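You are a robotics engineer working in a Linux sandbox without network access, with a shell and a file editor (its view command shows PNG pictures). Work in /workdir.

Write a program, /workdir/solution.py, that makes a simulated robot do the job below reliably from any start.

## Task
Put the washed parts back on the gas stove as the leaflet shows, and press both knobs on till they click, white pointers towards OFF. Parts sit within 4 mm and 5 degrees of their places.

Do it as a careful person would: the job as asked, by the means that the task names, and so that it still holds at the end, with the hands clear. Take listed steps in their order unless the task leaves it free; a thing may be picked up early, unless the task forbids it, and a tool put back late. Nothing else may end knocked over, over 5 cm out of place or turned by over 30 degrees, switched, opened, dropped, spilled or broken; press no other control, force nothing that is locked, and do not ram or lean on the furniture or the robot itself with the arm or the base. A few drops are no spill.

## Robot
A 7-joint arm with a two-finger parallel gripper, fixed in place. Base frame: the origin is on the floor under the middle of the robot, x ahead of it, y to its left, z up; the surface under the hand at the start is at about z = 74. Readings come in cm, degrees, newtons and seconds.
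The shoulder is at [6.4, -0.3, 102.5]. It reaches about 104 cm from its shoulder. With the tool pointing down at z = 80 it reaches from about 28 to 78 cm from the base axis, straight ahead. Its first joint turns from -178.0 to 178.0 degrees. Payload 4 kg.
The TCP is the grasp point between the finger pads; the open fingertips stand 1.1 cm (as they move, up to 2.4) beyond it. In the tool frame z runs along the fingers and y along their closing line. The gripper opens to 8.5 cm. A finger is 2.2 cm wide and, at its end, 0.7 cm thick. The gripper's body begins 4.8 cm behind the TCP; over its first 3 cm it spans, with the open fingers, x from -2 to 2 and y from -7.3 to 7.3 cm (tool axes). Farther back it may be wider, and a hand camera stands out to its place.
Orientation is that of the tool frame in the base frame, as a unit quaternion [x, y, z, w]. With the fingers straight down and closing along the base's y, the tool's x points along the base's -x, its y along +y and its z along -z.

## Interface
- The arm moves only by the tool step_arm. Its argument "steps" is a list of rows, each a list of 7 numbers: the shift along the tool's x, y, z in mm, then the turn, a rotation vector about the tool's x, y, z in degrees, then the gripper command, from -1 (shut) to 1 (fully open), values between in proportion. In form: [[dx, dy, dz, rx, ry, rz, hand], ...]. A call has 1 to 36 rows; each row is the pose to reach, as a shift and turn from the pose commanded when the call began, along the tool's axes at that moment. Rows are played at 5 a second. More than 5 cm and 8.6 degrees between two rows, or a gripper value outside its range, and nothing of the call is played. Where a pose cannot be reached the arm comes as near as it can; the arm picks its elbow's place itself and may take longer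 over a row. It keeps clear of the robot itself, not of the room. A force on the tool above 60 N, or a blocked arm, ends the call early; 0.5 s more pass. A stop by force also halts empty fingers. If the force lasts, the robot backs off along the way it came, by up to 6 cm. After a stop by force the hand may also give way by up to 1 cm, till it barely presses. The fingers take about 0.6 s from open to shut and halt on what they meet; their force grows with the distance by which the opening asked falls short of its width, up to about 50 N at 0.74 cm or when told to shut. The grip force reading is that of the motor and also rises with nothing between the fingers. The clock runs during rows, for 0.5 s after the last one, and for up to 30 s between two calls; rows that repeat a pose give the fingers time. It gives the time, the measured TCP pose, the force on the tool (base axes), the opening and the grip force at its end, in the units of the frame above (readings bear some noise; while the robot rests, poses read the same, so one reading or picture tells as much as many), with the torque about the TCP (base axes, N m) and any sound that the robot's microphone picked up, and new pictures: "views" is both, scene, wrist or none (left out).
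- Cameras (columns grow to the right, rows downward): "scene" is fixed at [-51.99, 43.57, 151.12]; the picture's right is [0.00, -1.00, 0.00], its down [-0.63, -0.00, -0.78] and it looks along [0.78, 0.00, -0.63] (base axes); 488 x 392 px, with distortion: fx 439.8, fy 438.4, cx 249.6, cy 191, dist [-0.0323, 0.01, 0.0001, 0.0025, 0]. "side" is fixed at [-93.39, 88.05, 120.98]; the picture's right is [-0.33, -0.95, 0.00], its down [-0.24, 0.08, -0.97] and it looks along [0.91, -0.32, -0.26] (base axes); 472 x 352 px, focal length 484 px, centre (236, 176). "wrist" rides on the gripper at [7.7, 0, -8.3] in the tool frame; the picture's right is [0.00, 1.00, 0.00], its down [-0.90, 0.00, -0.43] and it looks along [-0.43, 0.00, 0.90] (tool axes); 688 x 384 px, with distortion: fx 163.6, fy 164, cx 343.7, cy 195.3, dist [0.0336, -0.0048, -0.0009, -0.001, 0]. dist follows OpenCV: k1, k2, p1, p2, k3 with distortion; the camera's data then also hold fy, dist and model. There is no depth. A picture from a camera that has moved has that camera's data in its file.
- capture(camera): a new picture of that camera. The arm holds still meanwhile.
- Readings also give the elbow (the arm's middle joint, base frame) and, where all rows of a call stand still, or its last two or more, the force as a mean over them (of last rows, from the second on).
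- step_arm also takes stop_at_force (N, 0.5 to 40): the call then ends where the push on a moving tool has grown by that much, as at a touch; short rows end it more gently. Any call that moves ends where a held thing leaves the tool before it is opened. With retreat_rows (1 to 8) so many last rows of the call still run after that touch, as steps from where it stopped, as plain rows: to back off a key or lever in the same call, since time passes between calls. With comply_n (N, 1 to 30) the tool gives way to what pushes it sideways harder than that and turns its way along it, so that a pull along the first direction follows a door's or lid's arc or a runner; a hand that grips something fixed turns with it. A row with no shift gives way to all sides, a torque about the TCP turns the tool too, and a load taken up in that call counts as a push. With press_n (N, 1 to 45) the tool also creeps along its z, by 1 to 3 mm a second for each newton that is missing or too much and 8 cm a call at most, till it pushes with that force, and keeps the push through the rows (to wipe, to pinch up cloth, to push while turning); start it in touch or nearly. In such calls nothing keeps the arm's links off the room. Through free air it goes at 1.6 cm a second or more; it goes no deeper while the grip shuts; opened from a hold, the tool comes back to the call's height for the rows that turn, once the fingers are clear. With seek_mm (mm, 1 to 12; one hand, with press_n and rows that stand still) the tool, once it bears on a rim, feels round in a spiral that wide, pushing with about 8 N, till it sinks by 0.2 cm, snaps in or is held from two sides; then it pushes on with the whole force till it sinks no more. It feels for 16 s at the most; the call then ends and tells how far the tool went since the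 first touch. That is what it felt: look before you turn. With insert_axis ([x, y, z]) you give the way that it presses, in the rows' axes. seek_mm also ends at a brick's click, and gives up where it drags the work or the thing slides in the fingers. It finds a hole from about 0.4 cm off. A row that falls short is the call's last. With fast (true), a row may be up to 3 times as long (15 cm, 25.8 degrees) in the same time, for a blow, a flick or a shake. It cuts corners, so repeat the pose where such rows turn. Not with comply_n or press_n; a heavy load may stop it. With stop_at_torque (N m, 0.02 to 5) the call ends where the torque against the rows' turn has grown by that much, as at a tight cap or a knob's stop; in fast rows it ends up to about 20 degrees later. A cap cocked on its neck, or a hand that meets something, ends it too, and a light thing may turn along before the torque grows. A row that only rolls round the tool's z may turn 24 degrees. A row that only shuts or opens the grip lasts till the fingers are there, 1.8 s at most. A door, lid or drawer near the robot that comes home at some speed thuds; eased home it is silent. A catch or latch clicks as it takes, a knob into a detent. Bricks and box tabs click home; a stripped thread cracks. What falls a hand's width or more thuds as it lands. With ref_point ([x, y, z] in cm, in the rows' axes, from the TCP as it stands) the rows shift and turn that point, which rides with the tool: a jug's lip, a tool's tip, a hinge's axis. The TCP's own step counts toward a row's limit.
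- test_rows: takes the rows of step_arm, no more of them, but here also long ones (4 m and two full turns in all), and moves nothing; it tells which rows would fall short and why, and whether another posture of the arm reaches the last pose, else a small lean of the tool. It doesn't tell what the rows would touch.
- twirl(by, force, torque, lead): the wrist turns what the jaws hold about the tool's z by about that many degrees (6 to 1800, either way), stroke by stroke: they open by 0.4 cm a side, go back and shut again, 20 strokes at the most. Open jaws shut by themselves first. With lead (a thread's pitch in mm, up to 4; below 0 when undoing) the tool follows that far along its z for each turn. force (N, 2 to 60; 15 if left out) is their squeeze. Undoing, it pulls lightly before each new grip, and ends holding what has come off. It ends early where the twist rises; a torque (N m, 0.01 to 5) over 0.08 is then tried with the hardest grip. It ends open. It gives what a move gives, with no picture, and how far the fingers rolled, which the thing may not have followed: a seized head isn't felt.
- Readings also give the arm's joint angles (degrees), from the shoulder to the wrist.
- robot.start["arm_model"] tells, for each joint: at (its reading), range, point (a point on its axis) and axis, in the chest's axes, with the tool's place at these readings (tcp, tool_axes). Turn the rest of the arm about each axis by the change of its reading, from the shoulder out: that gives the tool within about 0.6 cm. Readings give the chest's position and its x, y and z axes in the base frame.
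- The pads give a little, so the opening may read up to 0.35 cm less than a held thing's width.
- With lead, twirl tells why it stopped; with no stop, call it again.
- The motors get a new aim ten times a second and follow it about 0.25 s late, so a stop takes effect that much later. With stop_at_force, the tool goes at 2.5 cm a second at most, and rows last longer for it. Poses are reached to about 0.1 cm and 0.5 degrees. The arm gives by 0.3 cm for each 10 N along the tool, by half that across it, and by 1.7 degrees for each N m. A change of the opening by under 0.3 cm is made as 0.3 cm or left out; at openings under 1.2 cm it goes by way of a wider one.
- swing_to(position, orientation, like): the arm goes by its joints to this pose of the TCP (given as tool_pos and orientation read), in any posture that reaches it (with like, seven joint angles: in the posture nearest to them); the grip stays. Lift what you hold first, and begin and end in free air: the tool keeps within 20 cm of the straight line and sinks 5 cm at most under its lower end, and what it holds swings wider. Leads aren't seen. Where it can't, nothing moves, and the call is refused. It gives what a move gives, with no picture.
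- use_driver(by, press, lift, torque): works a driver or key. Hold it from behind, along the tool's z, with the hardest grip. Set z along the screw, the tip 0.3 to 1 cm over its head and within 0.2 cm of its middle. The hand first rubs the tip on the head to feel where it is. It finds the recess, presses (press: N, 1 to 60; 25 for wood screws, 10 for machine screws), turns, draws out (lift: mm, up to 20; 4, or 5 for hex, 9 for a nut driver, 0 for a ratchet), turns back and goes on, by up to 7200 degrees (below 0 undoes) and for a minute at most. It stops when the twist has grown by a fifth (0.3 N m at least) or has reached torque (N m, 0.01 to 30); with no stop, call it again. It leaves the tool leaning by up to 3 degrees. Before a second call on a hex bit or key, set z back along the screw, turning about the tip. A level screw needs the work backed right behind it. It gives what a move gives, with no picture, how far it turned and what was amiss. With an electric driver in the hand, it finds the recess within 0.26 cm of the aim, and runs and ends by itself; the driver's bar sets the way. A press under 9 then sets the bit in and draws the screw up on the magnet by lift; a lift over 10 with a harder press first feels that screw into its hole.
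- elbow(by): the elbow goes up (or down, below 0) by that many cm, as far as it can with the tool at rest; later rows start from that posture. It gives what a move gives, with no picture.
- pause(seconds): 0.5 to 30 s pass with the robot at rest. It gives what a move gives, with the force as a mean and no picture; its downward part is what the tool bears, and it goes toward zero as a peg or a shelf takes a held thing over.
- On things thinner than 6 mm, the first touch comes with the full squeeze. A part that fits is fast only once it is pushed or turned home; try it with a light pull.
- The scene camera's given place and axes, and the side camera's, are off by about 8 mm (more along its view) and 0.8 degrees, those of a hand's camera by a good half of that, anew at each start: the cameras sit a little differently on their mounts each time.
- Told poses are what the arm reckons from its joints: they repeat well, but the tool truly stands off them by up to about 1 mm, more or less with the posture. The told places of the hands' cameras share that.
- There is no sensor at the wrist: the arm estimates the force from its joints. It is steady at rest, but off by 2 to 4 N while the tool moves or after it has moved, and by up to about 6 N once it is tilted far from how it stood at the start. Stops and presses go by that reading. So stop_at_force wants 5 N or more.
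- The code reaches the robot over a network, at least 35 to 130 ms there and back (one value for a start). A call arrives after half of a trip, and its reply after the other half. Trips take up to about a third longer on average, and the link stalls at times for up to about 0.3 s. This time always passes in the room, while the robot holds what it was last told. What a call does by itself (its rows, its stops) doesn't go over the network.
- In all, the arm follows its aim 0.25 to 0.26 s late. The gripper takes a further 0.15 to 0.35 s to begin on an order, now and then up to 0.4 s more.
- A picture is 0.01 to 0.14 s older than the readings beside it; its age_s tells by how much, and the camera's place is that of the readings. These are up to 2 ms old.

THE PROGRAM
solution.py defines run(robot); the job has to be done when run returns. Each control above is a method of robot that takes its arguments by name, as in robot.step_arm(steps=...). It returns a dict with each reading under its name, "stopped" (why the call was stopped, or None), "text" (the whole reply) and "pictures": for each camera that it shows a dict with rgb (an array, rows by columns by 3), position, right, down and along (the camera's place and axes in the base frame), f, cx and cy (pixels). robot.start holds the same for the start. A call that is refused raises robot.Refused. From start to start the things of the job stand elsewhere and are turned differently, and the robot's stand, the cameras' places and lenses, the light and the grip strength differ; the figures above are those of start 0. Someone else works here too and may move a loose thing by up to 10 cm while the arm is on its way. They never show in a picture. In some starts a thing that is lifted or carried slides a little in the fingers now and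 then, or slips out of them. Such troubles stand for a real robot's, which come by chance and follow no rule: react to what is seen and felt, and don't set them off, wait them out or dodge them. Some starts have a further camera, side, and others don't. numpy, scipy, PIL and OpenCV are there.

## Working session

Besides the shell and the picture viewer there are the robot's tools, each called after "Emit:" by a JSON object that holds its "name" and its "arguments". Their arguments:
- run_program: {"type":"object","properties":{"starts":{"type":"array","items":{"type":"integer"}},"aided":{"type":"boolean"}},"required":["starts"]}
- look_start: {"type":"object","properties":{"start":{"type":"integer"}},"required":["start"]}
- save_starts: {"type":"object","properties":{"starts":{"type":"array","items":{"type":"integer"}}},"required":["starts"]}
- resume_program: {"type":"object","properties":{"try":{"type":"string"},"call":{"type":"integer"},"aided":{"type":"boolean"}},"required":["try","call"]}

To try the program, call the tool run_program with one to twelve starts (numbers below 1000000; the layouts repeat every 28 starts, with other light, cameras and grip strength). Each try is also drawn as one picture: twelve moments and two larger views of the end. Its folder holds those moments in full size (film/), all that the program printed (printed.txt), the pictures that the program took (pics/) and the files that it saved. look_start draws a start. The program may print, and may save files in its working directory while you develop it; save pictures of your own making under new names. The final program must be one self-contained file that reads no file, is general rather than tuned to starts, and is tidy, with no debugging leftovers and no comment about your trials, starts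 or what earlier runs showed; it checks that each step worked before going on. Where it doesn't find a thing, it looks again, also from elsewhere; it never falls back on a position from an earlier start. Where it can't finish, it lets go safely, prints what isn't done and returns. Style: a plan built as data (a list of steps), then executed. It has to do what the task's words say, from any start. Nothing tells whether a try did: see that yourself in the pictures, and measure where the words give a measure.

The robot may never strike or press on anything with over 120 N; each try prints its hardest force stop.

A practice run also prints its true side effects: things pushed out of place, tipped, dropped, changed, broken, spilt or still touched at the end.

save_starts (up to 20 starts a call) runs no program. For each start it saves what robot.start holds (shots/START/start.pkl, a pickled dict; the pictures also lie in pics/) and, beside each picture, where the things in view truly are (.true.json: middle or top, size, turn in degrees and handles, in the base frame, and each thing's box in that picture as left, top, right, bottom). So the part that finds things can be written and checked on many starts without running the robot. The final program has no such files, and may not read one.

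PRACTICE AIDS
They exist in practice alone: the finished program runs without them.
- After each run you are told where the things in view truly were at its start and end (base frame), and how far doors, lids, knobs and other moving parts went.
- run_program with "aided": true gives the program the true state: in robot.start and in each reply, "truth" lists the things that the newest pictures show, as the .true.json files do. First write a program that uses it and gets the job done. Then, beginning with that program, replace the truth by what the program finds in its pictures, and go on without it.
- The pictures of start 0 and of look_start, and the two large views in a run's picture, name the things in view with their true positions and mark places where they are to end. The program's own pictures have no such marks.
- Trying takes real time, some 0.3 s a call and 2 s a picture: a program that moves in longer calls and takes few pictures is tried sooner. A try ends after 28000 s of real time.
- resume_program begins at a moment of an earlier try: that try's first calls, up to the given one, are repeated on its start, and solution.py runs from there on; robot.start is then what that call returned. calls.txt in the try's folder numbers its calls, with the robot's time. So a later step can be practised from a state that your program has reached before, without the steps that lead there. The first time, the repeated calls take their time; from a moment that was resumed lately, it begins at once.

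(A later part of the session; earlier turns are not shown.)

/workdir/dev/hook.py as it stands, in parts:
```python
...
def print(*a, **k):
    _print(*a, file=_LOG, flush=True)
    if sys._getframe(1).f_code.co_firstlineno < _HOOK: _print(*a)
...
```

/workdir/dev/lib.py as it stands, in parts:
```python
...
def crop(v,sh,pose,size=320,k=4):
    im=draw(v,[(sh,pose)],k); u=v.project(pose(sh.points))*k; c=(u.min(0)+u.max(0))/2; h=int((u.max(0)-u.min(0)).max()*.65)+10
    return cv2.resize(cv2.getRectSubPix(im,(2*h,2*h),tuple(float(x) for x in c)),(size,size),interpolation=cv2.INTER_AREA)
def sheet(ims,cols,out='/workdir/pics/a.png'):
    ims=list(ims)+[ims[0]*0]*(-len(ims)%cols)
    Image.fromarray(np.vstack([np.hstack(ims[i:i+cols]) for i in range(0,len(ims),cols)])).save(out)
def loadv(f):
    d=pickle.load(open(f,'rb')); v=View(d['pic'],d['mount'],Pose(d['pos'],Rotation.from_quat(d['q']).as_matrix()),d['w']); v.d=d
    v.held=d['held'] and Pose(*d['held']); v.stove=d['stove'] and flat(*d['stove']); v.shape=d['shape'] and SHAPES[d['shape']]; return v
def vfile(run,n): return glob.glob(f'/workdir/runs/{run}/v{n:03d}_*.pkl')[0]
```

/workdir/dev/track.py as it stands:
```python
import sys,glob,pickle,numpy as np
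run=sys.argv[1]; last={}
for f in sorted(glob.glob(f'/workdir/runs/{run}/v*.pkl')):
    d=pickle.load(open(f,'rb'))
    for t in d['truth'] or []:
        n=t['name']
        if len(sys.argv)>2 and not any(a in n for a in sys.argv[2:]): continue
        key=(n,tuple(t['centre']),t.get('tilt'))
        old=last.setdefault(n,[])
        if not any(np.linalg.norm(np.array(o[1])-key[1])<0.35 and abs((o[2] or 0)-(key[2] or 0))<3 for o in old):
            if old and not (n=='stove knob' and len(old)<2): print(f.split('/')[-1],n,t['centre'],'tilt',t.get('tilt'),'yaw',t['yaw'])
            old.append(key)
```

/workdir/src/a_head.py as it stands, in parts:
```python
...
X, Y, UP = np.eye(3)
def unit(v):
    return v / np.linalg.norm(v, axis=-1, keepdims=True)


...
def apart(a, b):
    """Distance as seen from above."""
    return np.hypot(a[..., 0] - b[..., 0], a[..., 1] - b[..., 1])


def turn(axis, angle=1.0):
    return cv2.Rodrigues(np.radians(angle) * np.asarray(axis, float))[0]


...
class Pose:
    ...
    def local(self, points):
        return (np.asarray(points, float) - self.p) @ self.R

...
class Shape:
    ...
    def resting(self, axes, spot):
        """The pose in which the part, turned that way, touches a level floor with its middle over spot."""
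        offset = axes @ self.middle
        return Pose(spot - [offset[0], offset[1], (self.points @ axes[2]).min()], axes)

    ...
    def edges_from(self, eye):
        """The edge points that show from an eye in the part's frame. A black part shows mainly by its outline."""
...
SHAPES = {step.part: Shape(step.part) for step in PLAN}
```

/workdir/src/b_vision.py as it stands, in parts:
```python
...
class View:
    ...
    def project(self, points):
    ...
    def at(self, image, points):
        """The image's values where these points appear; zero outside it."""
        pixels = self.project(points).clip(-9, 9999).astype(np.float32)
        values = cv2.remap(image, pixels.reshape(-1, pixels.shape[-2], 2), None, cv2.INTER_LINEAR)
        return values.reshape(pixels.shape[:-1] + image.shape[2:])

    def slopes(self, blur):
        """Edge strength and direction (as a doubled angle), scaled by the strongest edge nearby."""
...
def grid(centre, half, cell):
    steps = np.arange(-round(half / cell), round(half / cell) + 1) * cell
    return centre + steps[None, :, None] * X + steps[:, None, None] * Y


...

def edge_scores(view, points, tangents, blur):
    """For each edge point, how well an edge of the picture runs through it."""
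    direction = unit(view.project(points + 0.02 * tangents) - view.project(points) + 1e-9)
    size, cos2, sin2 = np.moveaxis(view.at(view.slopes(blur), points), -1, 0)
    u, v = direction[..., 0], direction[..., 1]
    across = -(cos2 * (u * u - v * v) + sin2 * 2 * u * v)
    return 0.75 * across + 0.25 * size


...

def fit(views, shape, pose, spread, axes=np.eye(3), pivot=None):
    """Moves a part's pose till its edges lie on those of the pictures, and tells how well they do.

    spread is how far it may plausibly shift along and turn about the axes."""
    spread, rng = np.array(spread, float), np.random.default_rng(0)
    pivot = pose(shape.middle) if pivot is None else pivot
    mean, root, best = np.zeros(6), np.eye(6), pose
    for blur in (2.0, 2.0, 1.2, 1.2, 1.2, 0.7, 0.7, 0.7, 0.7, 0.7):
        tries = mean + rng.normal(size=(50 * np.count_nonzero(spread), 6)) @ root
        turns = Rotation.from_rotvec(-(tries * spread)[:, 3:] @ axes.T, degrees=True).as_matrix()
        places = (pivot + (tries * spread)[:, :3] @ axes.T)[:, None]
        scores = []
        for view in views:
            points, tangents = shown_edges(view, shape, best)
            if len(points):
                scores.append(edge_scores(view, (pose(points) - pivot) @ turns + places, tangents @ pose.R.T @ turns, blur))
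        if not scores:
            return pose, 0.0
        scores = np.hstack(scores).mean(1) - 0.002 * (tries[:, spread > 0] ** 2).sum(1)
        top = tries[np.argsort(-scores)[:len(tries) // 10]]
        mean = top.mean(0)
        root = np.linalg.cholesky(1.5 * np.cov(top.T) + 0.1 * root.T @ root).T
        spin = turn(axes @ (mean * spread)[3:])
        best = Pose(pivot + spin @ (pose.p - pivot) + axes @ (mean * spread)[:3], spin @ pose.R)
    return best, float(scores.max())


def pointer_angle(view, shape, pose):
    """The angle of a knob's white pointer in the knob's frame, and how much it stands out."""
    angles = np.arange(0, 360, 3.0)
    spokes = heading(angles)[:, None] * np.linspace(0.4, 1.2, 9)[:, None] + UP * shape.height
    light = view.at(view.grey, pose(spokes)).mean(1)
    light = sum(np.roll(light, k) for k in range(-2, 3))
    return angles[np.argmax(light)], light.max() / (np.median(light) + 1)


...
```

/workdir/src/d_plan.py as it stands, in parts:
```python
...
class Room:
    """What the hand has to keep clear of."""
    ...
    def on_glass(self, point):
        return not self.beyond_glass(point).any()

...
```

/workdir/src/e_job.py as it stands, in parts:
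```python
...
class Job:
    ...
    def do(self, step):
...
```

View /workdir/start0/pics/000_scene.png

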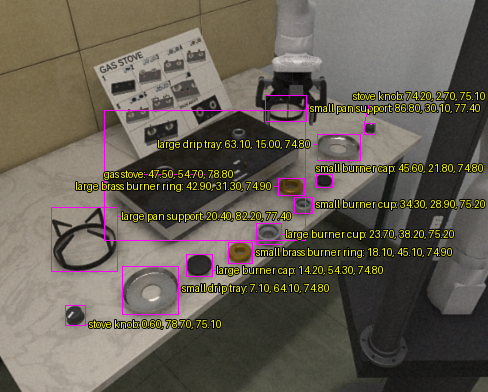

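```bash
cd /workdir; grep -n "left the tool" runs/009_start*/log.txt | cut -c1-260; for r in 009_start1 009_start2 009_start6; do echo $r; python3 dev/track.py $r | head -60; done; grep PHOTO runs/01[01]_start4/log.txt | cut -c1-200
```

```text
runs/009_start1/log.txt:101:  follow move {} stopped=stopped in row 4: the held thing left the tool; the commanded pose is  short [ 35.53 -36.76  -0.16] F [-0.1, 1.2, 1.2] w 0.0 t 744.6 {}
runs/009_start2/log.txt:71:  follow move {} stopped=stopped in row 4: the held thing left the tool; the commanded pose is  short [-6.19 23.35 -1.16] F [-0.5, -0.2, -1.5] w 0.0 t 390.1 {}
runs/009_start6/log.txt:15:  follow move {} stopped=stopped in row 4: the held thing left the tool; the commanded pose is  short [-50.58  24.4   -0.54] F [-0.3, 0.4, -0.6] w 0.0 t 136.9 {}
runs/009_start6/log.txt:37:  follow move {} stopped=stopped in row 3: the held thing left the tool; the commanded pose is  short [-0.01 -0.05  0.02] F [-2.0, 0.0, 0.2] w 3.59 t 254.4 {}
runs/009_start6/log.txt:44:  follow move {} stopped=stopped in row 6: the held thing left the tool; the commanded pose is  short [-24.73 -14.12   0.88] F [0.1, -1.4, -0.4] w 0.0 t 305.1 {}
runs/009_start6/log.txt:55:  follow move {} stopped=stopped in row 6: the held thing left the tool; the commanded pose is  short [  1.79 -35.88   0.92] F [-0.6, -0.1, 0.4] w 4.01 t 403.1 {'heard': 'thud'}
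009_start1
v023_measure_held.pkl large drip tray [66.2, 1.0, 77.6] tilt 2 yaw -65.0
v024_measure_held.pkl large drip tray [43.5, 48.4, 85.5] tilt 1 yaw -36.0
v025_put.pkl large drip tray [43.6, 48.4, 82.6] tilt 0 yaw -37.0
v028_measure_held.pkl small drip tray [0.4, 59.3, 77.5] tilt 3 yaw 131.0
v029_measure_held.pkl small drip tray [62.4, 29.0, 85.6] tilt 2 yaw 57.0
v030_put.pkl small drip tray [62.6, 29.2, 82.6] tilt 0 yaw 57.0
v033_measure_held.pkl large burner cup [29.2, 23.8, 77.7] tilt 0 yaw 151.0
v034_measure_held.pkl large burner cup [43.6, 48.5, 85.8] tilt 1 yaw 151.0
v035_put.pkl large burner cup [43.6, 48.5, 83.8] tilt 0 yaw 154.0
v038_measure_held.pkl small burner cup [35.5, 17.6, 77.7] tilt 0 yaw -90.0
v039_measure_held.pkl small burner cup [62.5, 29.3, 85.7] tilt 0 yaw -90.0
v040_put.pkl small burner cup [62.6, 29.2, 83.8] tilt 0 yaw -90.0
v043_measure_held.pkl large brass burner ring [44.3, 9.0, 77.4] tilt 0 yaw -41.0
v044_measure_held.pkl large brass burner ring [43.5, 48.5, 86.9] tilt 1 yaw 9.0
v045_put.pkl large brass burner ring [43.6, 48.5, 85.3] tilt 0 yaw 9.0
v048_measure_held.pkl small brass burner ring [22.8, 35.3, 77.4] tilt 0 yaw 104.0
v049_measure_held.pkl small brass burner ring [62.6, 29.2, 86.9] tilt 1 yaw 75.0
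v050_put.pkl small brass burner ring [62.6, 29.1, 85.3] tilt 0 yaw 75.0
v053_measure_held.pkl large burner cap [8.3, 44.2, 77.2] tilt 0 yaw -38.0
v054_measure_held.pkl large burner cap [43.7, 48.5, 88.0] tilt 2 yaw -69.0
v055_put.pkl large burner cap [43.5, 48.5, 86.3] tilt 0 yaw -69.0
v058_measure_held.pkl small burner cap [49.5, 0.0, 77.3] tilt 1 yaw -46.0
v059_measure_held.pkl small burner cap [62.6, 29.2, 88.1] tilt 2 yaw -16.0
v060_put.pkl small burner cap [62.6, 29.2, 86.3] tilt 0 yaw -14.0
v117_measure_held.pkl small pan support [86.8, 15.0, 79.8] tilt 0 yaw 82.0
v118_measure_held.pkl small pan support [62.5, 29.2, 87.9] tilt 0 yaw 134.0
v119_put.pkl small pan support [62.5, 29.1, 85.2] tilt 0 yaw 134.0
v122_measure_held.pkl stove knob [15.5, 57.1, 77.6] tilt 0 yaw -105.0
v123_measure_held.pkl stove knob [41.5, 33.6, 85.3] tilt 1 yaw -47.0
v124_put.pkl stove knob [41.6, 33.4, 83.0] tilt 0 yaw -43.0
v127_measure_held.pkl stove knob [83.1, -9.2, 77.6] tilt 0 yaw 6.0
v128_inspect.pkl stove knob [79.7, -8.6, 75.1] tilt 180 yaw 139.0
009_start2
v023_measure_held.pkl large drip tray [59.5, 3.6, 77.5] tilt 2 yaw -117.0
v024_measure_held.pkl large drip tray [36.2, 60.5, 85.5] tilt 2 yaw -72.0
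v025_put.pkl large drip tray [36.1, 60.5, 82.6] tilt 0 yaw -72.0
v028_measure_held.pkl small drip tray [1.0, 67.7, 77.6] tilt 3 yaw 127.0
v029_measure_held.pkl small drip tray [54.6, 40.9, 85.3] tilt 0 yaw 80.0
v030_put.pkl small drip tray [54.6, 41.0, 82.6] tilt 0 yaw 81.0
v033_measure_held.pkl large burner cup [20.2, 35.0, 77.7] tilt 0 yaw -21.0
v034_measure_held.pkl large burner cup [36.1, 60.6, 85.7] tilt 0 yaw -23.0
v035_put.pkl large burner cup [36.1, 60.6, 83.8] tilt 0 yaw -23.0
v038_measure_held.pkl small burner cup [31.5, 32.3, 77.7] tilt 0 yaw 174.0
v039_measure_held.pkl small burner cup [54.8, 40.9, 85.8] tilt 1 yaw 158.0
v040_put.pkl small burner cup [54.7, 40.9, 83.8] tilt 0 yaw 158.0
v043_measure_held.pkl large brass burner ring [37.4, 25.3, 77.4] tilt 0 yaw 50.0
v044_measure_held.pkl large brass burner ring [36.2, 60.6, 86.9] tilt 1 yaw 79.0
v045_put.pkl large brass burner ring [36.1, 60.6, 85.3] tilt 0 yaw 78.0
v048_measure_held.pkl small brass burner ring [20.6, 46.2, 77.4] tilt 0 yaw -47.0
v049_measure_held.pkl small brass burner ring [54.7, 40.9, 87.0] tilt 0 yaw -78.0
v050_put.pkl small brass burner ring [54.6, 40.9, 85.3] tilt 0 yaw -78.0
v053_measure_held.pkl large burner cap [8.9, 53.5, 77.3] tilt 1 yaw -73.0
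v054_measure_held.pkl large burner cap [36.2, 60.5, 88.0] tilt 1 yaw -108.0
v055_put.pkl large burner cap [36.1, 60.6, 86.3] tilt 0 yaw -109.0
v058_measure_held.pkl small burner cap [46.4, 13.8, 77.3] tilt 1 yaw -90.0
v059_measure_held.pkl small burner cap [54.6, 41.0, 88.0] tilt 1 yaw -73.0
v060_put.pkl small burner cap [54.7, 41.0, 86.3] tilt 0 yaw -71.0
v063_measure_held.pkl large pan support [27.5, 86.2, 79.8] tilt 0 yaw -114.0
v064_inspect.pkl large pan support [27.1, 85.4, 77.4] tilt 0 yaw -114.0
v071_measure_held.pkl large pan support [27.1, 85.4, 79.8] tilt 0 yaw -114.0
v072_measure_held.pkl large pan support [35.9, 60.5, 88.0] tilt 1 yaw -137.0
v073_put.pkl large pan support [36.1, 60.6, 85.2] tilt 0 yaw -137.0
v076_measure_held.pkl small pan support [67.5, 23.7, 79.9] tilt 0 yaw -45.0
v077_measure_held.pkl small pan support [54.6, 40.8, 88.0] tilt 1 yaw -46.0
v078_put.pkl small pan support [54.6, 41.0, 85.2] tilt 0 yaw -46.0
v081_measure_held.pkl stove knob [14.6, 73.1, 77.7] tilt 0 yaw 162.0
v082_measure_held.pkl stove knob [34.0, 45.5, 85.3] tilt 2 yaw -47.0
v083_put.pkl stove knob [33.8, 45.6, 83.1] tilt 0 yaw -48.0
v086_measure_held.pkl stove knob [80.6, 13.8, 77.6] tilt 0 yaw 4.0
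v087_measure_held.pkl stove knob [39.7, 39.2, 85.2] tilt 2 yaw -46.0
v088_put.pkl stove knob [39.6, 39.5, 83.1] tilt 0 yaw -48.0
009_start6
v023_measure_held.pkl large drip tray [41.4, 16.0, 77.6] tilt 3 yaw 37.0
v024_measure_held.pkl large drip tray [33.5, 66.0, 85.5] tilt 1 yaw 125.0
v025_put.pkl large drip tray [33.5, 66.0, 82.6] tilt 0 yaw 124.0
v028_measure_held.pkl small drip tray [0.3, 65.0, 77.4] tilt 1 yaw 132.0
v029_inspect.pkl small drip tray [1.5, 65.4, 74.8] tilt 0 yaw 133.0
v036_measure_held.pkl small drip tray [1.7, 65.3, 77.6] tilt 3 yaw 134.0
v037_measure_held.pkl small drip tray [52.7, 46.9, 85.4] tilt 2 yaw 73.0
v038_put.pkl small drip tray [52.5, 46.8, 82.6] tilt 0 yaw 73.0
v041_measure_held.pkl large burner cup [18.2, 39.4, 77.7] tilt 0 yaw -34.0
v042_measure_held.pkl large burner cup [33.5, 66.0, 85.8] tilt 0 yaw -35.0
v043_put.pkl large burner cup [33.4, 66.0, 83.8] tilt 0 yaw -36.0
v053_measure_held.pkl small burner cup [25.8, 30.9, 77.7] tilt 0 yaw -45.0
v054_inspect.pkl small burner cup [23.9, 38.1, 75.2] tilt 180 yaw 69.0
v070_measure_held.pkl large brass burner ring [34.8, 28.9, 77.4] tilt 0 yaw -47.0
v071_inspect.pkl large brass burner ring [36.4, 27.2, 74.9] tilt 0 yaw -46.0
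v078_measure_held.pkl large brass burner ring [36.5, 27.2, 77.4] tilt 0 yaw -46.0
v079_measure_held.pkl large brass burner ring [33.3, 66.0, 87.2] tilt 1 yaw -17.0
v080_put.pkl large brass burner ring [33.5, 66.0, 85.3] tilt 0 yaw -17.0
v083_measure_held.pkl small brass burner ring [21.7, 48.2, 77.4] tilt 1 yaw -51.0
v084_measure_held.pkl small brass burner ring [52.5, 46.9, 87.0] tilt 0 yaw -82.0
v085_put.pkl small brass burner ring [52.6, 46.9, 84.5] tilt 0 yaw -82.0
v088_measure_held.pkl large burner cap [9.8, 56.8, 77.3] tilt 0 yaw -12.0
v089_measure_held.pkl large burner cap [33.6, 66.1, 88.0] tilt 0 yaw -29.0
v090_put.pkl large burner cap [33.5, 66.0, 86.3] tilt 0 yaw -28.0
v093_measure_held.pkl small burner cap [30.8, 21.9, 77.3] tilt 0 yaw -42.0
v094_measure_held.pkl small burner cap [52.5, 46.9, 88.2] tilt 3 yaw -41.0
v095_put.pkl small burner cap [52.6, 46.9, 85.5] tilt 0 yaw -39.0
v098_measure_held.pkl large pan support [15.6, 80.8, 79.8] tilt 0 yaw -40.0
v099_measure_held.pkl large pan support [33.5, 65.9, 88.0] tilt 1 yaw -45.0
v100_put.pkl large pan support [33.5, 66.0, 85.2] tilt 0 yaw -45.0
v103_measure_held.pkl small pan support [72.2, 34.3, 79.9] tilt 0 yaw -62.0
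v104_measure_held.pkl small pan support [52.4, 46.8, 87.9] tilt 0 yaw -45.0
v105_put.pkl small pan support [52.5, 46.7, 85.2] tilt 0 yaw -46.0
v108_measure_held.pkl stove knob [-12.0, 72.0, 77.7] tilt 0 yaw 12.0
v109_measure_held.pkl stove knob [31.8, 51.3, 85.4] tilt 1 yaw -45.0
v110_put.pkl stove knob [31.5, 51.0, 83.0] tilt 0 yaw -46.0
v113_measure_held.pkl stove knob [70.0, 16.3, 77.6] tilt 0 yaw 153.0
v114_measure_held.pkl stove knob [37.3, 45.4, 85.4] tilt 2 yaw -46.0
v115_put.pkl stove knob [37.4, 45.0, 83.0] tilt 0 yaw -46.0
runs/011_start4/log.txt:PHOTO 36 large cup {'centre': array([ 42.47, -34.81,  73.99]), 'tilt': -1}
runs/011_start4/log.txt:PHOTO 44 large cup {'name': 'large burner cup', 'centre': [40.4, -36.3, 75.2], 'size': [6.0, 6.0, 2.4], 'yaw': 58.0, 'tilt': 0, 'foot_top_z': [74.0, 76.4]}
runs/011_start4/log.txt:PHOTO 53 small cup {'name': 'small burner cup', 'centre': [46.0, 38.6, 75.2], 'size': [4.8, 4.8, 2.4], 'yaw': 62.0, 'tilt': 180, 'foot_top_z': [74.0, 76.4]}
runs/011_start4/log.txt:PHOTO 61 small cup {'name': 'small burner cup', 'centre': [45.1, 39.6, 75.2], 'size': [4.8, 4.8, 2.4], 'yaw': -110.0, 'tilt': 0, 'foot_top_z': [74.0, 76.4]}
runs/011_start4/log.txt:PHOTO 70 large ring {'name': 'large brass burner ring', 'centre': [47.7, -35.0, 74.9], 'size': [6.8, 6.8, 1.8], 'yaw': -147.0, 'tilt': 180, 'foot_top_z': [74.0, 75.8], 'handles
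runs/011_start4/log.txt:PHOTO 78 large ring {'name': 'large brass burner ring', 'centre': [47.2, -33.5, 74.9], 'size': [6.8, 6.8, 1.8], 'yaw': -26.0, 'tilt': 0, 'foot_top_z': [74.0, 75.8], 'handles': 
runs/011_start4/log.txt:PHOTO 87 small ring {'name': 'small brass burner ring', 'centre': [49.4, 41.9, 74.9], 'size': [5.6, 5.6, 1.8], 'yaw': 45.0, 'tilt': 180, 'foot_top_z': [74.0, 75.8], 'handles': 
runs/011_start4/log.txt:PHOTO 95 small ring {'name': 'small brass burner ring', 'centre': [50.8, 38.9, 74.9], 'size': [5.6, 5.6, 1.8], 'yaw': -80.0, 'tilt': 0, 'foot_top_z': [74.0, 75.8], 'handles': [
runs/011_start4/log.txt:PHOTO 104 large cap {'centre': array([38.31, 19.11, 73.99]), 'tilt': -1}
runs/011_start4/log.txt:PHOTO 112 large cap {'name': 'large burner cap', 'centre': [38.5, 13.0, 74.8], 'size': [5.8, 5.8, 1.6], 'yaw': -120.0, 'tilt': 180, 'foot_top_z': [74.0, 75.5]}
runs/011_start4/log.txt:PHOTO 121 small cap {'centre': array([38.05, 31.11, 73.99]), 'tilt': -1}
runs/011_start4/log.txt:PHOTO 129 small cap {'name': 'small burner cap', 'centre': [36.5, 33.9, 74.8], 'size': [4.6, 4.6, 1.6], 'yaw': 82.0, 'tilt': 0, 'foot_top_z': [74.0, 75.5]}
runs/011_start4/log.txt:PHOTO 138 knob {'name': 'stove knob', 'centre': [39.3, -22.8, 75.7], 'size': [3.5, 3.5, 2.2], 'yaw': 60.0, 'tilt': 94, 'foot_top_z': [73.1, 78.2]}
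runs/011_start4/log.txt:PHOTO 146 knob {'name': 'stove knob', 'centre': [42.3, -26.7, 75.1], 'size': [3.5, 3.5, 2.2], 'yaw': 34.0, 'tilt': 180, 'foot_top_z': [74.0, 76.2]}
runs/011_start4/log.txt:PHOTO 154 knob {'name': 'stove knob', 'centre': [40.3, -26.5, 75.7], 'size': [3.5, 3.5, 2.2], 'yaw': 152.0, 'tilt': 94, 'foot_top_z': [73.1, 78.2]}
runs/011_start4/log.txt:PHOTO 162 knob {'name': 'stove knob', 'centre': [37.5, 42.6, 75.1], 'size': [3.5, 3.5, 2.2], 'yaw': 178.0, 'tilt': 0, 'foot_top_z': [74.0, 76.2]}
```

```bash
cd /workdir; cp -r src /tmp/src_bak1; python3 - <<'E'
import re
p='src/b_vision.py'; s=open(p).read()
a=s.index('def edge_scores'); b=s.index('def fit(')
s=s[:a]+'''def edge_scores(view, points, tangents, blur, variants=None):
    """For each edge point, or each slightly moved variant of it, how well an edge of the picture runs through it."""
    u, v = unit(view.project(points + 0.02 * tangents) - view.project(points) + 1e-9).T
    found = view.at(view.slopes(blur), points if variants is None else variants)
    return 0.25 * found[..., 0] - 0.75 * (found[..., 1] * (u * u - v * v) + found[..., 2] * (2 * u * v))


def shown_edges(view, shape, pose):
    """A part's edge points that the picture shows, and their directions; none if it shows too few."""
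    points, tangents = shape.edges_from(pose.local(view.camera.p))
    usable = view.at(view.free, pose(points)) > 0.5
    usable &= usable.mean() > 0.3
    return pose(points[usable]), tangents[usable] @ pose.R.T


def evidence(views, shape, pose, blur=0.7, shifts=np.zeros((1, 3))):
    """How much the pictures speak for a pose, at each shift: every stretch of edge counts once, for or against."""
    total = np.zeros(len(shifts))
    for view in views:
        points, tangents = shown_edges(view, shape, pose)
        if len(points):
            pixels = view.project(points)
            crowd = np.exp(-((pixels[:, None] - pixels) ** 2).sum(-1) / 12).sum(1)
            total += (edge_scores(view, points, tangents, blur, points + shifts[:, None]) - 0.25) @ (1 / crowd)
    return total


'''+s[b:]
s=s.replace('''        turns = Rotation.from_rotvec(-(tries * spread)[:, 3:] @ axes.T, degrees=True).as_matrix()
''','''        turns = best.R @ pose.R.T
        turns = pose.R @ best.R.T
''') if False else s
a=s.index('def fit('); b=s.index('def pointer_angle')
s=s[:a]+'''def fit(views, shape, pose, spread, axes=np.eye(3), pivot=None):
    """Moves a part's pose till its edges lie on those of the pictures, and tells how well they do.

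    spread is how far it may plausibly shift along and turn about the axes."""
    spread, rng = np.array(spread, float), np.random.default_rng(0)
    pivot = pose(shape.middle) if pivot is None else pivot
    mean, root, best = np.zeros(6), np.eye(6), pose
    for blur in (2.0, 2.0, 1.2, 1.2, 1.2, 0.7, 0.7, 0.7, 0.7, 0.7):
        tries = mean + rng.normal(size=(50 * np.count_nonzero(spread), 6)) @ root
        turns = Rotation.from_rotvec(-(tries * spread)[:, 3:] @ axes.T, degrees=True).as_matrix()
        places = (pivot + (tries * spread)[:, :3] @ axes.T)[:, None]
        scores = []
        for view in views:
            points, tangents = shown_edges(view, shape, best)
            if len(points):
                variants = (pose(best.local(points)) - pivot) @ turns + places
                scores.append(edge_scores(view, points, tangents, blur, variants))
        if not scores:
            return pose, 0.0
        scores = np.hstack(scores).mean(1) - 0.002 * (tries[:, spread > 0] ** 2).sum(1)
        top = tries[np.argsort(-scores)[:len(tries) // 10]]
        mean = top.mean(0)
        root = np.linalg.cholesky(1.5 * np.cov(top.T) + 0.1 * root.T @ root).T
        spin = turn(axes @ (mean * spread)[3:])
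        best = Pose(pivot + spin @ (pose.p - pivot) + axes @ (mean * spread)[:3], spin @ pose.R)
    return best, float(scores.max())


'''+s[b:]
open(p,'w').write(s)
E
cat > /tmp/t11.py <<'E'
exec(open('/workdir/dev/lib.py').read())
ATT=[turn(UP,360*k/n)@turn(Y,t) for t,n in ((0,1),(25,6),(50,10),(72,12),(95,12),(125,8),(155,5),(180,1)) for k in range(n)]
def sweep(views,shape,centre,half=3,cell=0.3,blur=1.2):
    shifts=grid(np.zeros(3),half,cell).reshape(-1,3); out=[]
    for axes in ATT:
        pose=shape.resting(axes,centre); e=evidence(views,shape,pose,blur,shifts)
        out.append((e.max(),pose+shifts[e.argmax()]))
    return sorted(out,key=lambda o:-o[0])
cases=[(36,'large cup',(42.5,-34.8),180),(44,'large cup',(40.4,-36.3),0),(53,'small cup',(46,38.6),180),(61,'small cup',(45.1,39.6),0),(70,'large ring',(47.7,-35),180),(78,'large ring',(47.2,-33.5),0),
(87,'small ring',(49.4,41.9),180),(95,'small ring',(50.8,38.9),0),(112,'large cap',(38.5,13),180),(121,'small cap',(38,31),180),(129,'small cap',(36.5,33.9),0),(138,'knob',(39.3,-22.8),94),(146,'knob',(42.3,-26.7),180),(154,'knob',(40.3,-26.5),94),(162,'knob',(37.5,42.6),0)]
if __name__=='__main__':
  ims=[]
  for n,name,xy,tilt in cases:
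    vs=[loadv(vfile('011_start4',n+k)) for k in range(4)]; sh=SHAPES[name]; c=np.array([*xy,74.0])
    t=time.time(); o=sweep(vs[:1],sh,c+[1.3,-.9,0]); t1=time.time()-t
    print(name,tilt,'single',[(round(e),round(p.tilt)) for e,p in o[:4]],o[0][1](sh.middle)-c,round(t1,2))
    t=time.time(); o=sweep(vs[1:],sh,o[0][1](sh.middle)*[1,1,0]+[0,0,74],1.5,0.15); res=[]
    for e,p in o[:8]:
        q,s=fit(vs[1:],sh,p,(.2,.2,.2,8,8,0),p.R); res.append((evidence(vs[1:],sh,q)[0],s,q))
    res.sort(key=lambda r:-r[0])
    print('    multi',[(round(e),round(s,2),round(q.tilt)) for e,s,q in res],res[0][2](sh.middle)-c,round(time.time()-t,2))
    ims+=[crop(v,sh,res[0][2],200) for v in vs[1:3]]
  sheet(ims,8)
E
python3 /tmp/t11.py
```

```text
large cup 180 single [(9, 25), (8, 155), (8, 25), (8, 25)] [-1.7 -2.1  1.8] 0.4
    multi [(50, 0.48, 180), (21, 0.34, 27), (20, 0.32, 28), (17, 0.31, 23), (15, 0.32, 11), (15, 0.3, 22), (14, 0.31, 155), (14, 0.3, 154)] [-1.84 -2.01  1.16] 2.01
large cup 0 single [(13, 0), (11, 25), (11, 25), (9, 25)] [0.1 0.  1.2] 0.35
    multi [(73, 0.49, 1), (73, 0.49, 1), (73, 0.49, 0), (73, 0.53, 0), (72, 0.49, 1), (71, 0.49, 0), (68, 0.47, 1), (8, 0.29, 174)] [0.   0.   1.21] 2.05
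small cup 180 single [(6, 180), (5, 25), (5, 0), (4, 155)] [-0.2  0.   1.2] 0.28
    multi [(26, 0.43, 179), (26, 0.37, 179), (12, 0.29, 161), (10, 0.3, 28), (8, 0.28, 12), (8, 0.28, 12), (7, 0.28, 13), (6, 0.29, 25)] [-0.05 -0.08  1.16] 1.61
small cup 0 single [(10, 0), (5, 25), (5, 25), (5, 25)] [-0.2  0.   1.2] 0.25
    multi [(47, 0.48, 1), (47, 0.48, 1), (47, 0.5, 1), (47, 0.48, 1), (47, 0.47, 0), (47, 0.47, 0), (47, 0.47, 1), (4, 0.26, 176)] [-0.06 -0.07  1.21] 1.64
large ring 180 single [(20, 25), (19, 0), (18, 180), (17, 155)] [0.1  0.   1.72] 0.42
    multi [(76, 0.55, 180), (58, 0.53, 1), (55, 0.47, 1), (55, 0.48, 2), (51, 0.46, 5), (51, 0.46, 8), (45, 0.38, 170), (40, 0.38, 170)] [-0.    0.01  0.84] 2.13
large ring 0 single [(19, 0), (17, 25), (17, 25), (17, 180)] [0.1 0.  0.9] 0.36
    multi [(83, 0.62, 1), (80, 0.57, 2), (79, 0.56, 2), (79, 0.56, 3), (79, 0.56, 2), (75, 0.55, 0), (73, 0.54, 4), (50, 0.43, 180)] [-0.04 -0.03  0.93] 1.98
small ring 180 single [(13, 155), (12, 180), (12, 25), (12, 0)] [0.1  0.   1.87] 0.3
    multi [(57, 0.54, 180), (56, 0.47, 179), (42, 0.52, 1), (41, 0.48, 2), (41, 0.4, 169), (41, 0.48, 1), (40, 0.48, 2), (40, 0.48, 4)] [-0.05 -0.07  0.84] 1.62
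small ring 0 single [(17, 0), (14, 25), (12, 25), (12, 180)] [0.1 0.  0.9] 0.31
    multi [(59, 0.6, 1), (59, 0.57, 2), (59, 0.57, 1), (59, 0.56, 2), (59, 0.56, 0), (59, 0.56, 1), (58, 0.56, 2), (36, 0.41, 180)] [ 0.01 -0.03  0.92] 1.75
large cap 180 single [(12, 180), (11, 0), (11, 155), (11, 155)] [0.1  0.   0.65] 0.2
    multi [(52, 0.54, 177), (48, 0.76, 2), (45, 0.66, 5), (41, 0.42, 175), (37, 0.61, 8), (33, 0.56, 11), (32, 0.56, 10), (28, 0.54, 12)] [-0.06 -0.09  0.73] 1.04
small cap 180 single [(12, 155), (12, 155), (10, 25), (10, 25)] [-0.8   1.8   1.55] 0.14
    multi [(44, 0.55, 176), (41, 0.48, 175), (41, 0.78, 1), (40, 0.73, 3), (38, 0.72, 8), (38, 0.71, 4), (34, 0.68, 7), (31, 0.65, 13)] [-0.79  1.7   0.73] 0.98
small cap 0 single [(11, 25), (9, 155), (9, 25), (9, 25)] [0.1  0.   1.16] 0.14
    multi [(41, 0.76, 2), (40, 0.79, 1), (40, 0.76, 2), (40, 0.76, 1), (40, 0.76, 3), (40, 0.76, 3), (40, 0.76, 2), (30, 0.37, 177)] [ 0.01 -0.07  0.81] 0.91
knob 94 single [(6, 95), (4, 72), (4, 95), (3, 125)] [0.1  0.   1.71] 0.18
    multi [(17, 0.5, 94), (17, 0.45, 93), (12, 0.4, 87), (10, 0.36, 95), (4, 0.26, 167), (3, 0.23, 4), (2, 0.3, 117), (1, 0.26, 148)] [ 0.02 -0.07  1.6 ] 1.08
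knob 180 single [(10, 155), (10, 180), (8, 155), (7, 155)] [ 0.1 -0.3  1.6] 0.17
    multi [(32, 0.63, 178), (32, 0.62, 180), (32, 0.67, 177), (32, 0.63, 176), (32, 0.63, 175), (32, 0.62, 177), (12, 0.31, 17), (12, 0.31, 17)] [ 0.01 -0.02  1.1 ] 1.07
knob 94 single [(5, 95), (4, 95), (4, 72), (3, 155)] [-0.2   0.    1.71] 0.17
    multi [(21, 0.5, 93), (9, 0.29, 74), (6, 0.32, 96), (6, 0.3, 168), (6, 0.29, 156), (5, 0.28, 149), (5, 0.28, 158), (5, 0.26, 25)] [-0.04 -0.02  1.63] 1.1
knob 0 single [(4, 0), (4, 180), (3, 155), (3, 25)] [-0.2  0.   1.1] 0.19
    multi [(24, 0.42, 2), (18, 0.4, 168), (17, 0.35, 166), (14, 0.35, 158), (11, 0.35, 159), (9, 0.32, 159), (3, 0.29, 132), (2, 0.24, 136)] [-0.02 -0.03  1.1 ] 1.14
```

```bash
cd /workdir; cat > /tmp/t12.py <<'E'
__name__='x'; exec(open('/tmp/t11.py').read())
sel=cases[int(sys.argv[1])::2]
for n,name,xy,tilt in sel:
    vs=[loadv(vfile('011_start4',n+k)) for k in range(4)]; sh=SHAPES[name]; c=np.array([*xy,74.0]); room=Room(vs[0].stove)
    for use in (vs[:1],[vs[0],vs[1],vs[3]]):
        t=time.time(); res=[]
        for spot in grid(c+[1.3,-.9,0],18,6).reshape(-1,3):
            if room.on_glass(spot): spot=spot+UP*7.75
            res.append(sweep(use,sh,spot)[0])
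        res.sort(key=lambda r:-r[0])
        print(name,tilt,len(use),[(round(e),round(p.tilt),round(apart(p(sh.middle),c))) for e,p in res[:7]],round(time.time()-t),flush=True)
E
export OMP_NUM_THREADS=1; (python3 /tmp/t12.py 0 > /tmp/o0 &  python3 /tmp/t12.py 1 > /tmp/o1; wait); cat /tmp/o0 /tmp/o1
```

```text
large cup 180 1 [(9, 0, 3), (9, 95, 19), (9, 125, 17), (9, 25, 3), (6, 72, 15), (5, 125, 13), (5, 180, 14)] 11
large cup 180 3 [(27, 180, 3), (24, 25, 3), (15, 125, 15), (12, 72, 13), (9, 95, 19), (7, 50, 13), (7, 180, 14)] 26
small cup 180 1 [(7, 50, 20), (6, 180, 0), (3, 155, 22), (3, 125, 21), (3, 50, 26), (3, 95, 19), (3, 50, 10)] 8
small cup 180 3 [(20, 180, 0), (7, 155, 21), (7, 50, 14), (7, 50, 20), (6, 125, 16), (4, 155, 22), (3, 125, 21)] 22
large ring 180 1 [(20, 25, 0), (18, 72, 20), (12, 72, 19), (9, 50, 12), (8, 95, 14), (7, 72, 15), (6, 25, 8)] 12
large ring 180 3 [(76, 180, 0), (20, 180, 7), (19, 125, 14), (18, 0, 8), (18, 72, 20), (16, 125, 13), (16, 72, 14)] 30
small ring 180 1 [(13, 155, 0), (10, 125, 22), (7, 95, 11), (7, 125, 21), (6, 25, 24), (6, 25, 16), (6, 95, 18)] 11
small ring 180 3 [(46, 180, 0), (22, 125, 19), (17, 125, 15), (14, 125, 22), (11, 125, 15), (10, 0, 16), (9, 0, 6)] 28
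large cap 180 1 [(12, 180, 0), (4, 72, 19), (3, 72, 14), (3, 72, 8), (2, 72, 8), (2, 72, 8), (2, 72, 8)] 6
large cap 180 3 [(45, 180, 0), (4, 72, 12), (2, 95, 19), (2, 50, 22), (1, 25, 25), (1, 95, 19), (1, 25, 23)] 15
small cap 0 1 [(11, 25, 0), (7, 72, 18), (6, 50, 20), (4, 155, 9), (3, 50, 16), (3, 72, 20), (2, 50, 14)] 4
small cap 0 3 [(31, 0, 0), (11, 25, 20), (8, 72, 17), (6, 0, 9), (3, 50, 18), (2, 95, 15), (2, 125, 15)] 13
knob 180 1 [(10, 155, 0), (5, 155, 10), (5, 50, 9), (5, 125, 10), (4, 72, 10), (2, 95, 8), (2, 72, 7)] 5
knob 180 3 [(32, 180, 0), (12, 155, 10), (10, 155, 10), (9, 155, 10), (5, 72, 10), (2, 95, 8), (1, 72, 23)] 15
knob 0 1 [(6, 25, 8), (4, 125, 13), (4, 0, 0), (4, 125, 24), (4, 155, 14), (3, 72, 17), (3, 72, 11)] 6
knob 0 3 [(16, 0, 0), (15, 180, 8), (8, 125, 24), (8, 155, 8), (5, 180, 13), (3, 155, 13), (2, 125, 21)] 15
large cup 0 1 [(13, 0, 0), (8, 95, 21), (7, 95, 17), (5, 180, 14), (4, 72, 17), (4, 25, 14), (3, 125, 26)] 12
large cup 0 3 [(57, 0, 0), (14, 50, 16), (11, 180, 14), (10, 125, 21), (7, 180, 15), (5, 50, 15), (4, 72, 14)] 27
small cup 0 1 [(10, 0, 0), (8, 125, 20), (6, 125, 18), (4, 155, 27), (4, 125, 16), (4, 155, 22), (3, 155, 22)] 8
small cup 0 3 [(30, 0, 0), (10, 125, 21), (9, 155, 22), (9, 125, 16), (5, 125, 14), (4, 155, 27), (3, 155, 26)] 23
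large ring 0 1 [(19, 0, 0), (10, 72, 13), (8, 72, 19), (7, 50, 21), (7, 72, 12), (6, 50, 7), (6, 25, 24)] 12
large ring 0 3 [(76, 0, 0), (20, 72, 13), (18, 0, 8), (12, 72, 11), (10, 180, 8), (9, 180, 8), (8, 72, 19)] 30
small ring 0 1 [(17, 0, 0), (10, 95, 24), (8, 125, 11), (8, 125, 15), (7, 155, 15), (6, 125, 10), (4, 25, 5)] 11
small ring 0 3 [(60, 0, 0), (10, 25, 15), (10, 95, 24), (9, 72, 14), (9, 180, 6), (6, 50, 13), (6, 125, 15)] 26
small cap 180 1 [(12, 155, 2), (5, 50, 17), (4, 50, 2), (3, 72, 16), (3, 72, 11), (3, 72, 9), (3, 95, 15)] 4
small cap 180 3 [(36, 180, 2), (10, 25, 17), (9, 155, 2), (6, 72, 11), (5, 95, 16), (3, 72, 11), (3, 72, 9)] 12
knob 94 1 [(6, 95, 0), (5, 155, 14), (4, 72, 10), (2, 72, 10), (2, 72, 22), (2, 125, 16), (1, 72, 10)] 5
knob 94 3 [(18, 95, 0), (10, 155, 14), (1, 125, 21), (1, 72, 14), (1, 125, 11), (1, 72, 10), (1, 95, 16)] 15
knob 94 1 [(5, 95, 0), (5, 125, 10), (4, 125, 10), (3, 72, 10), (2, 72, 20), (2, 72, 11), (2, 72, 15)] 5
knob 94 3 [(18, 95, 0), (9, 125, 10), (7, 155, 11), (3, 72, 11), (2, 72, 11), (1, 72, 15), (1, 95, 22)] 14
```

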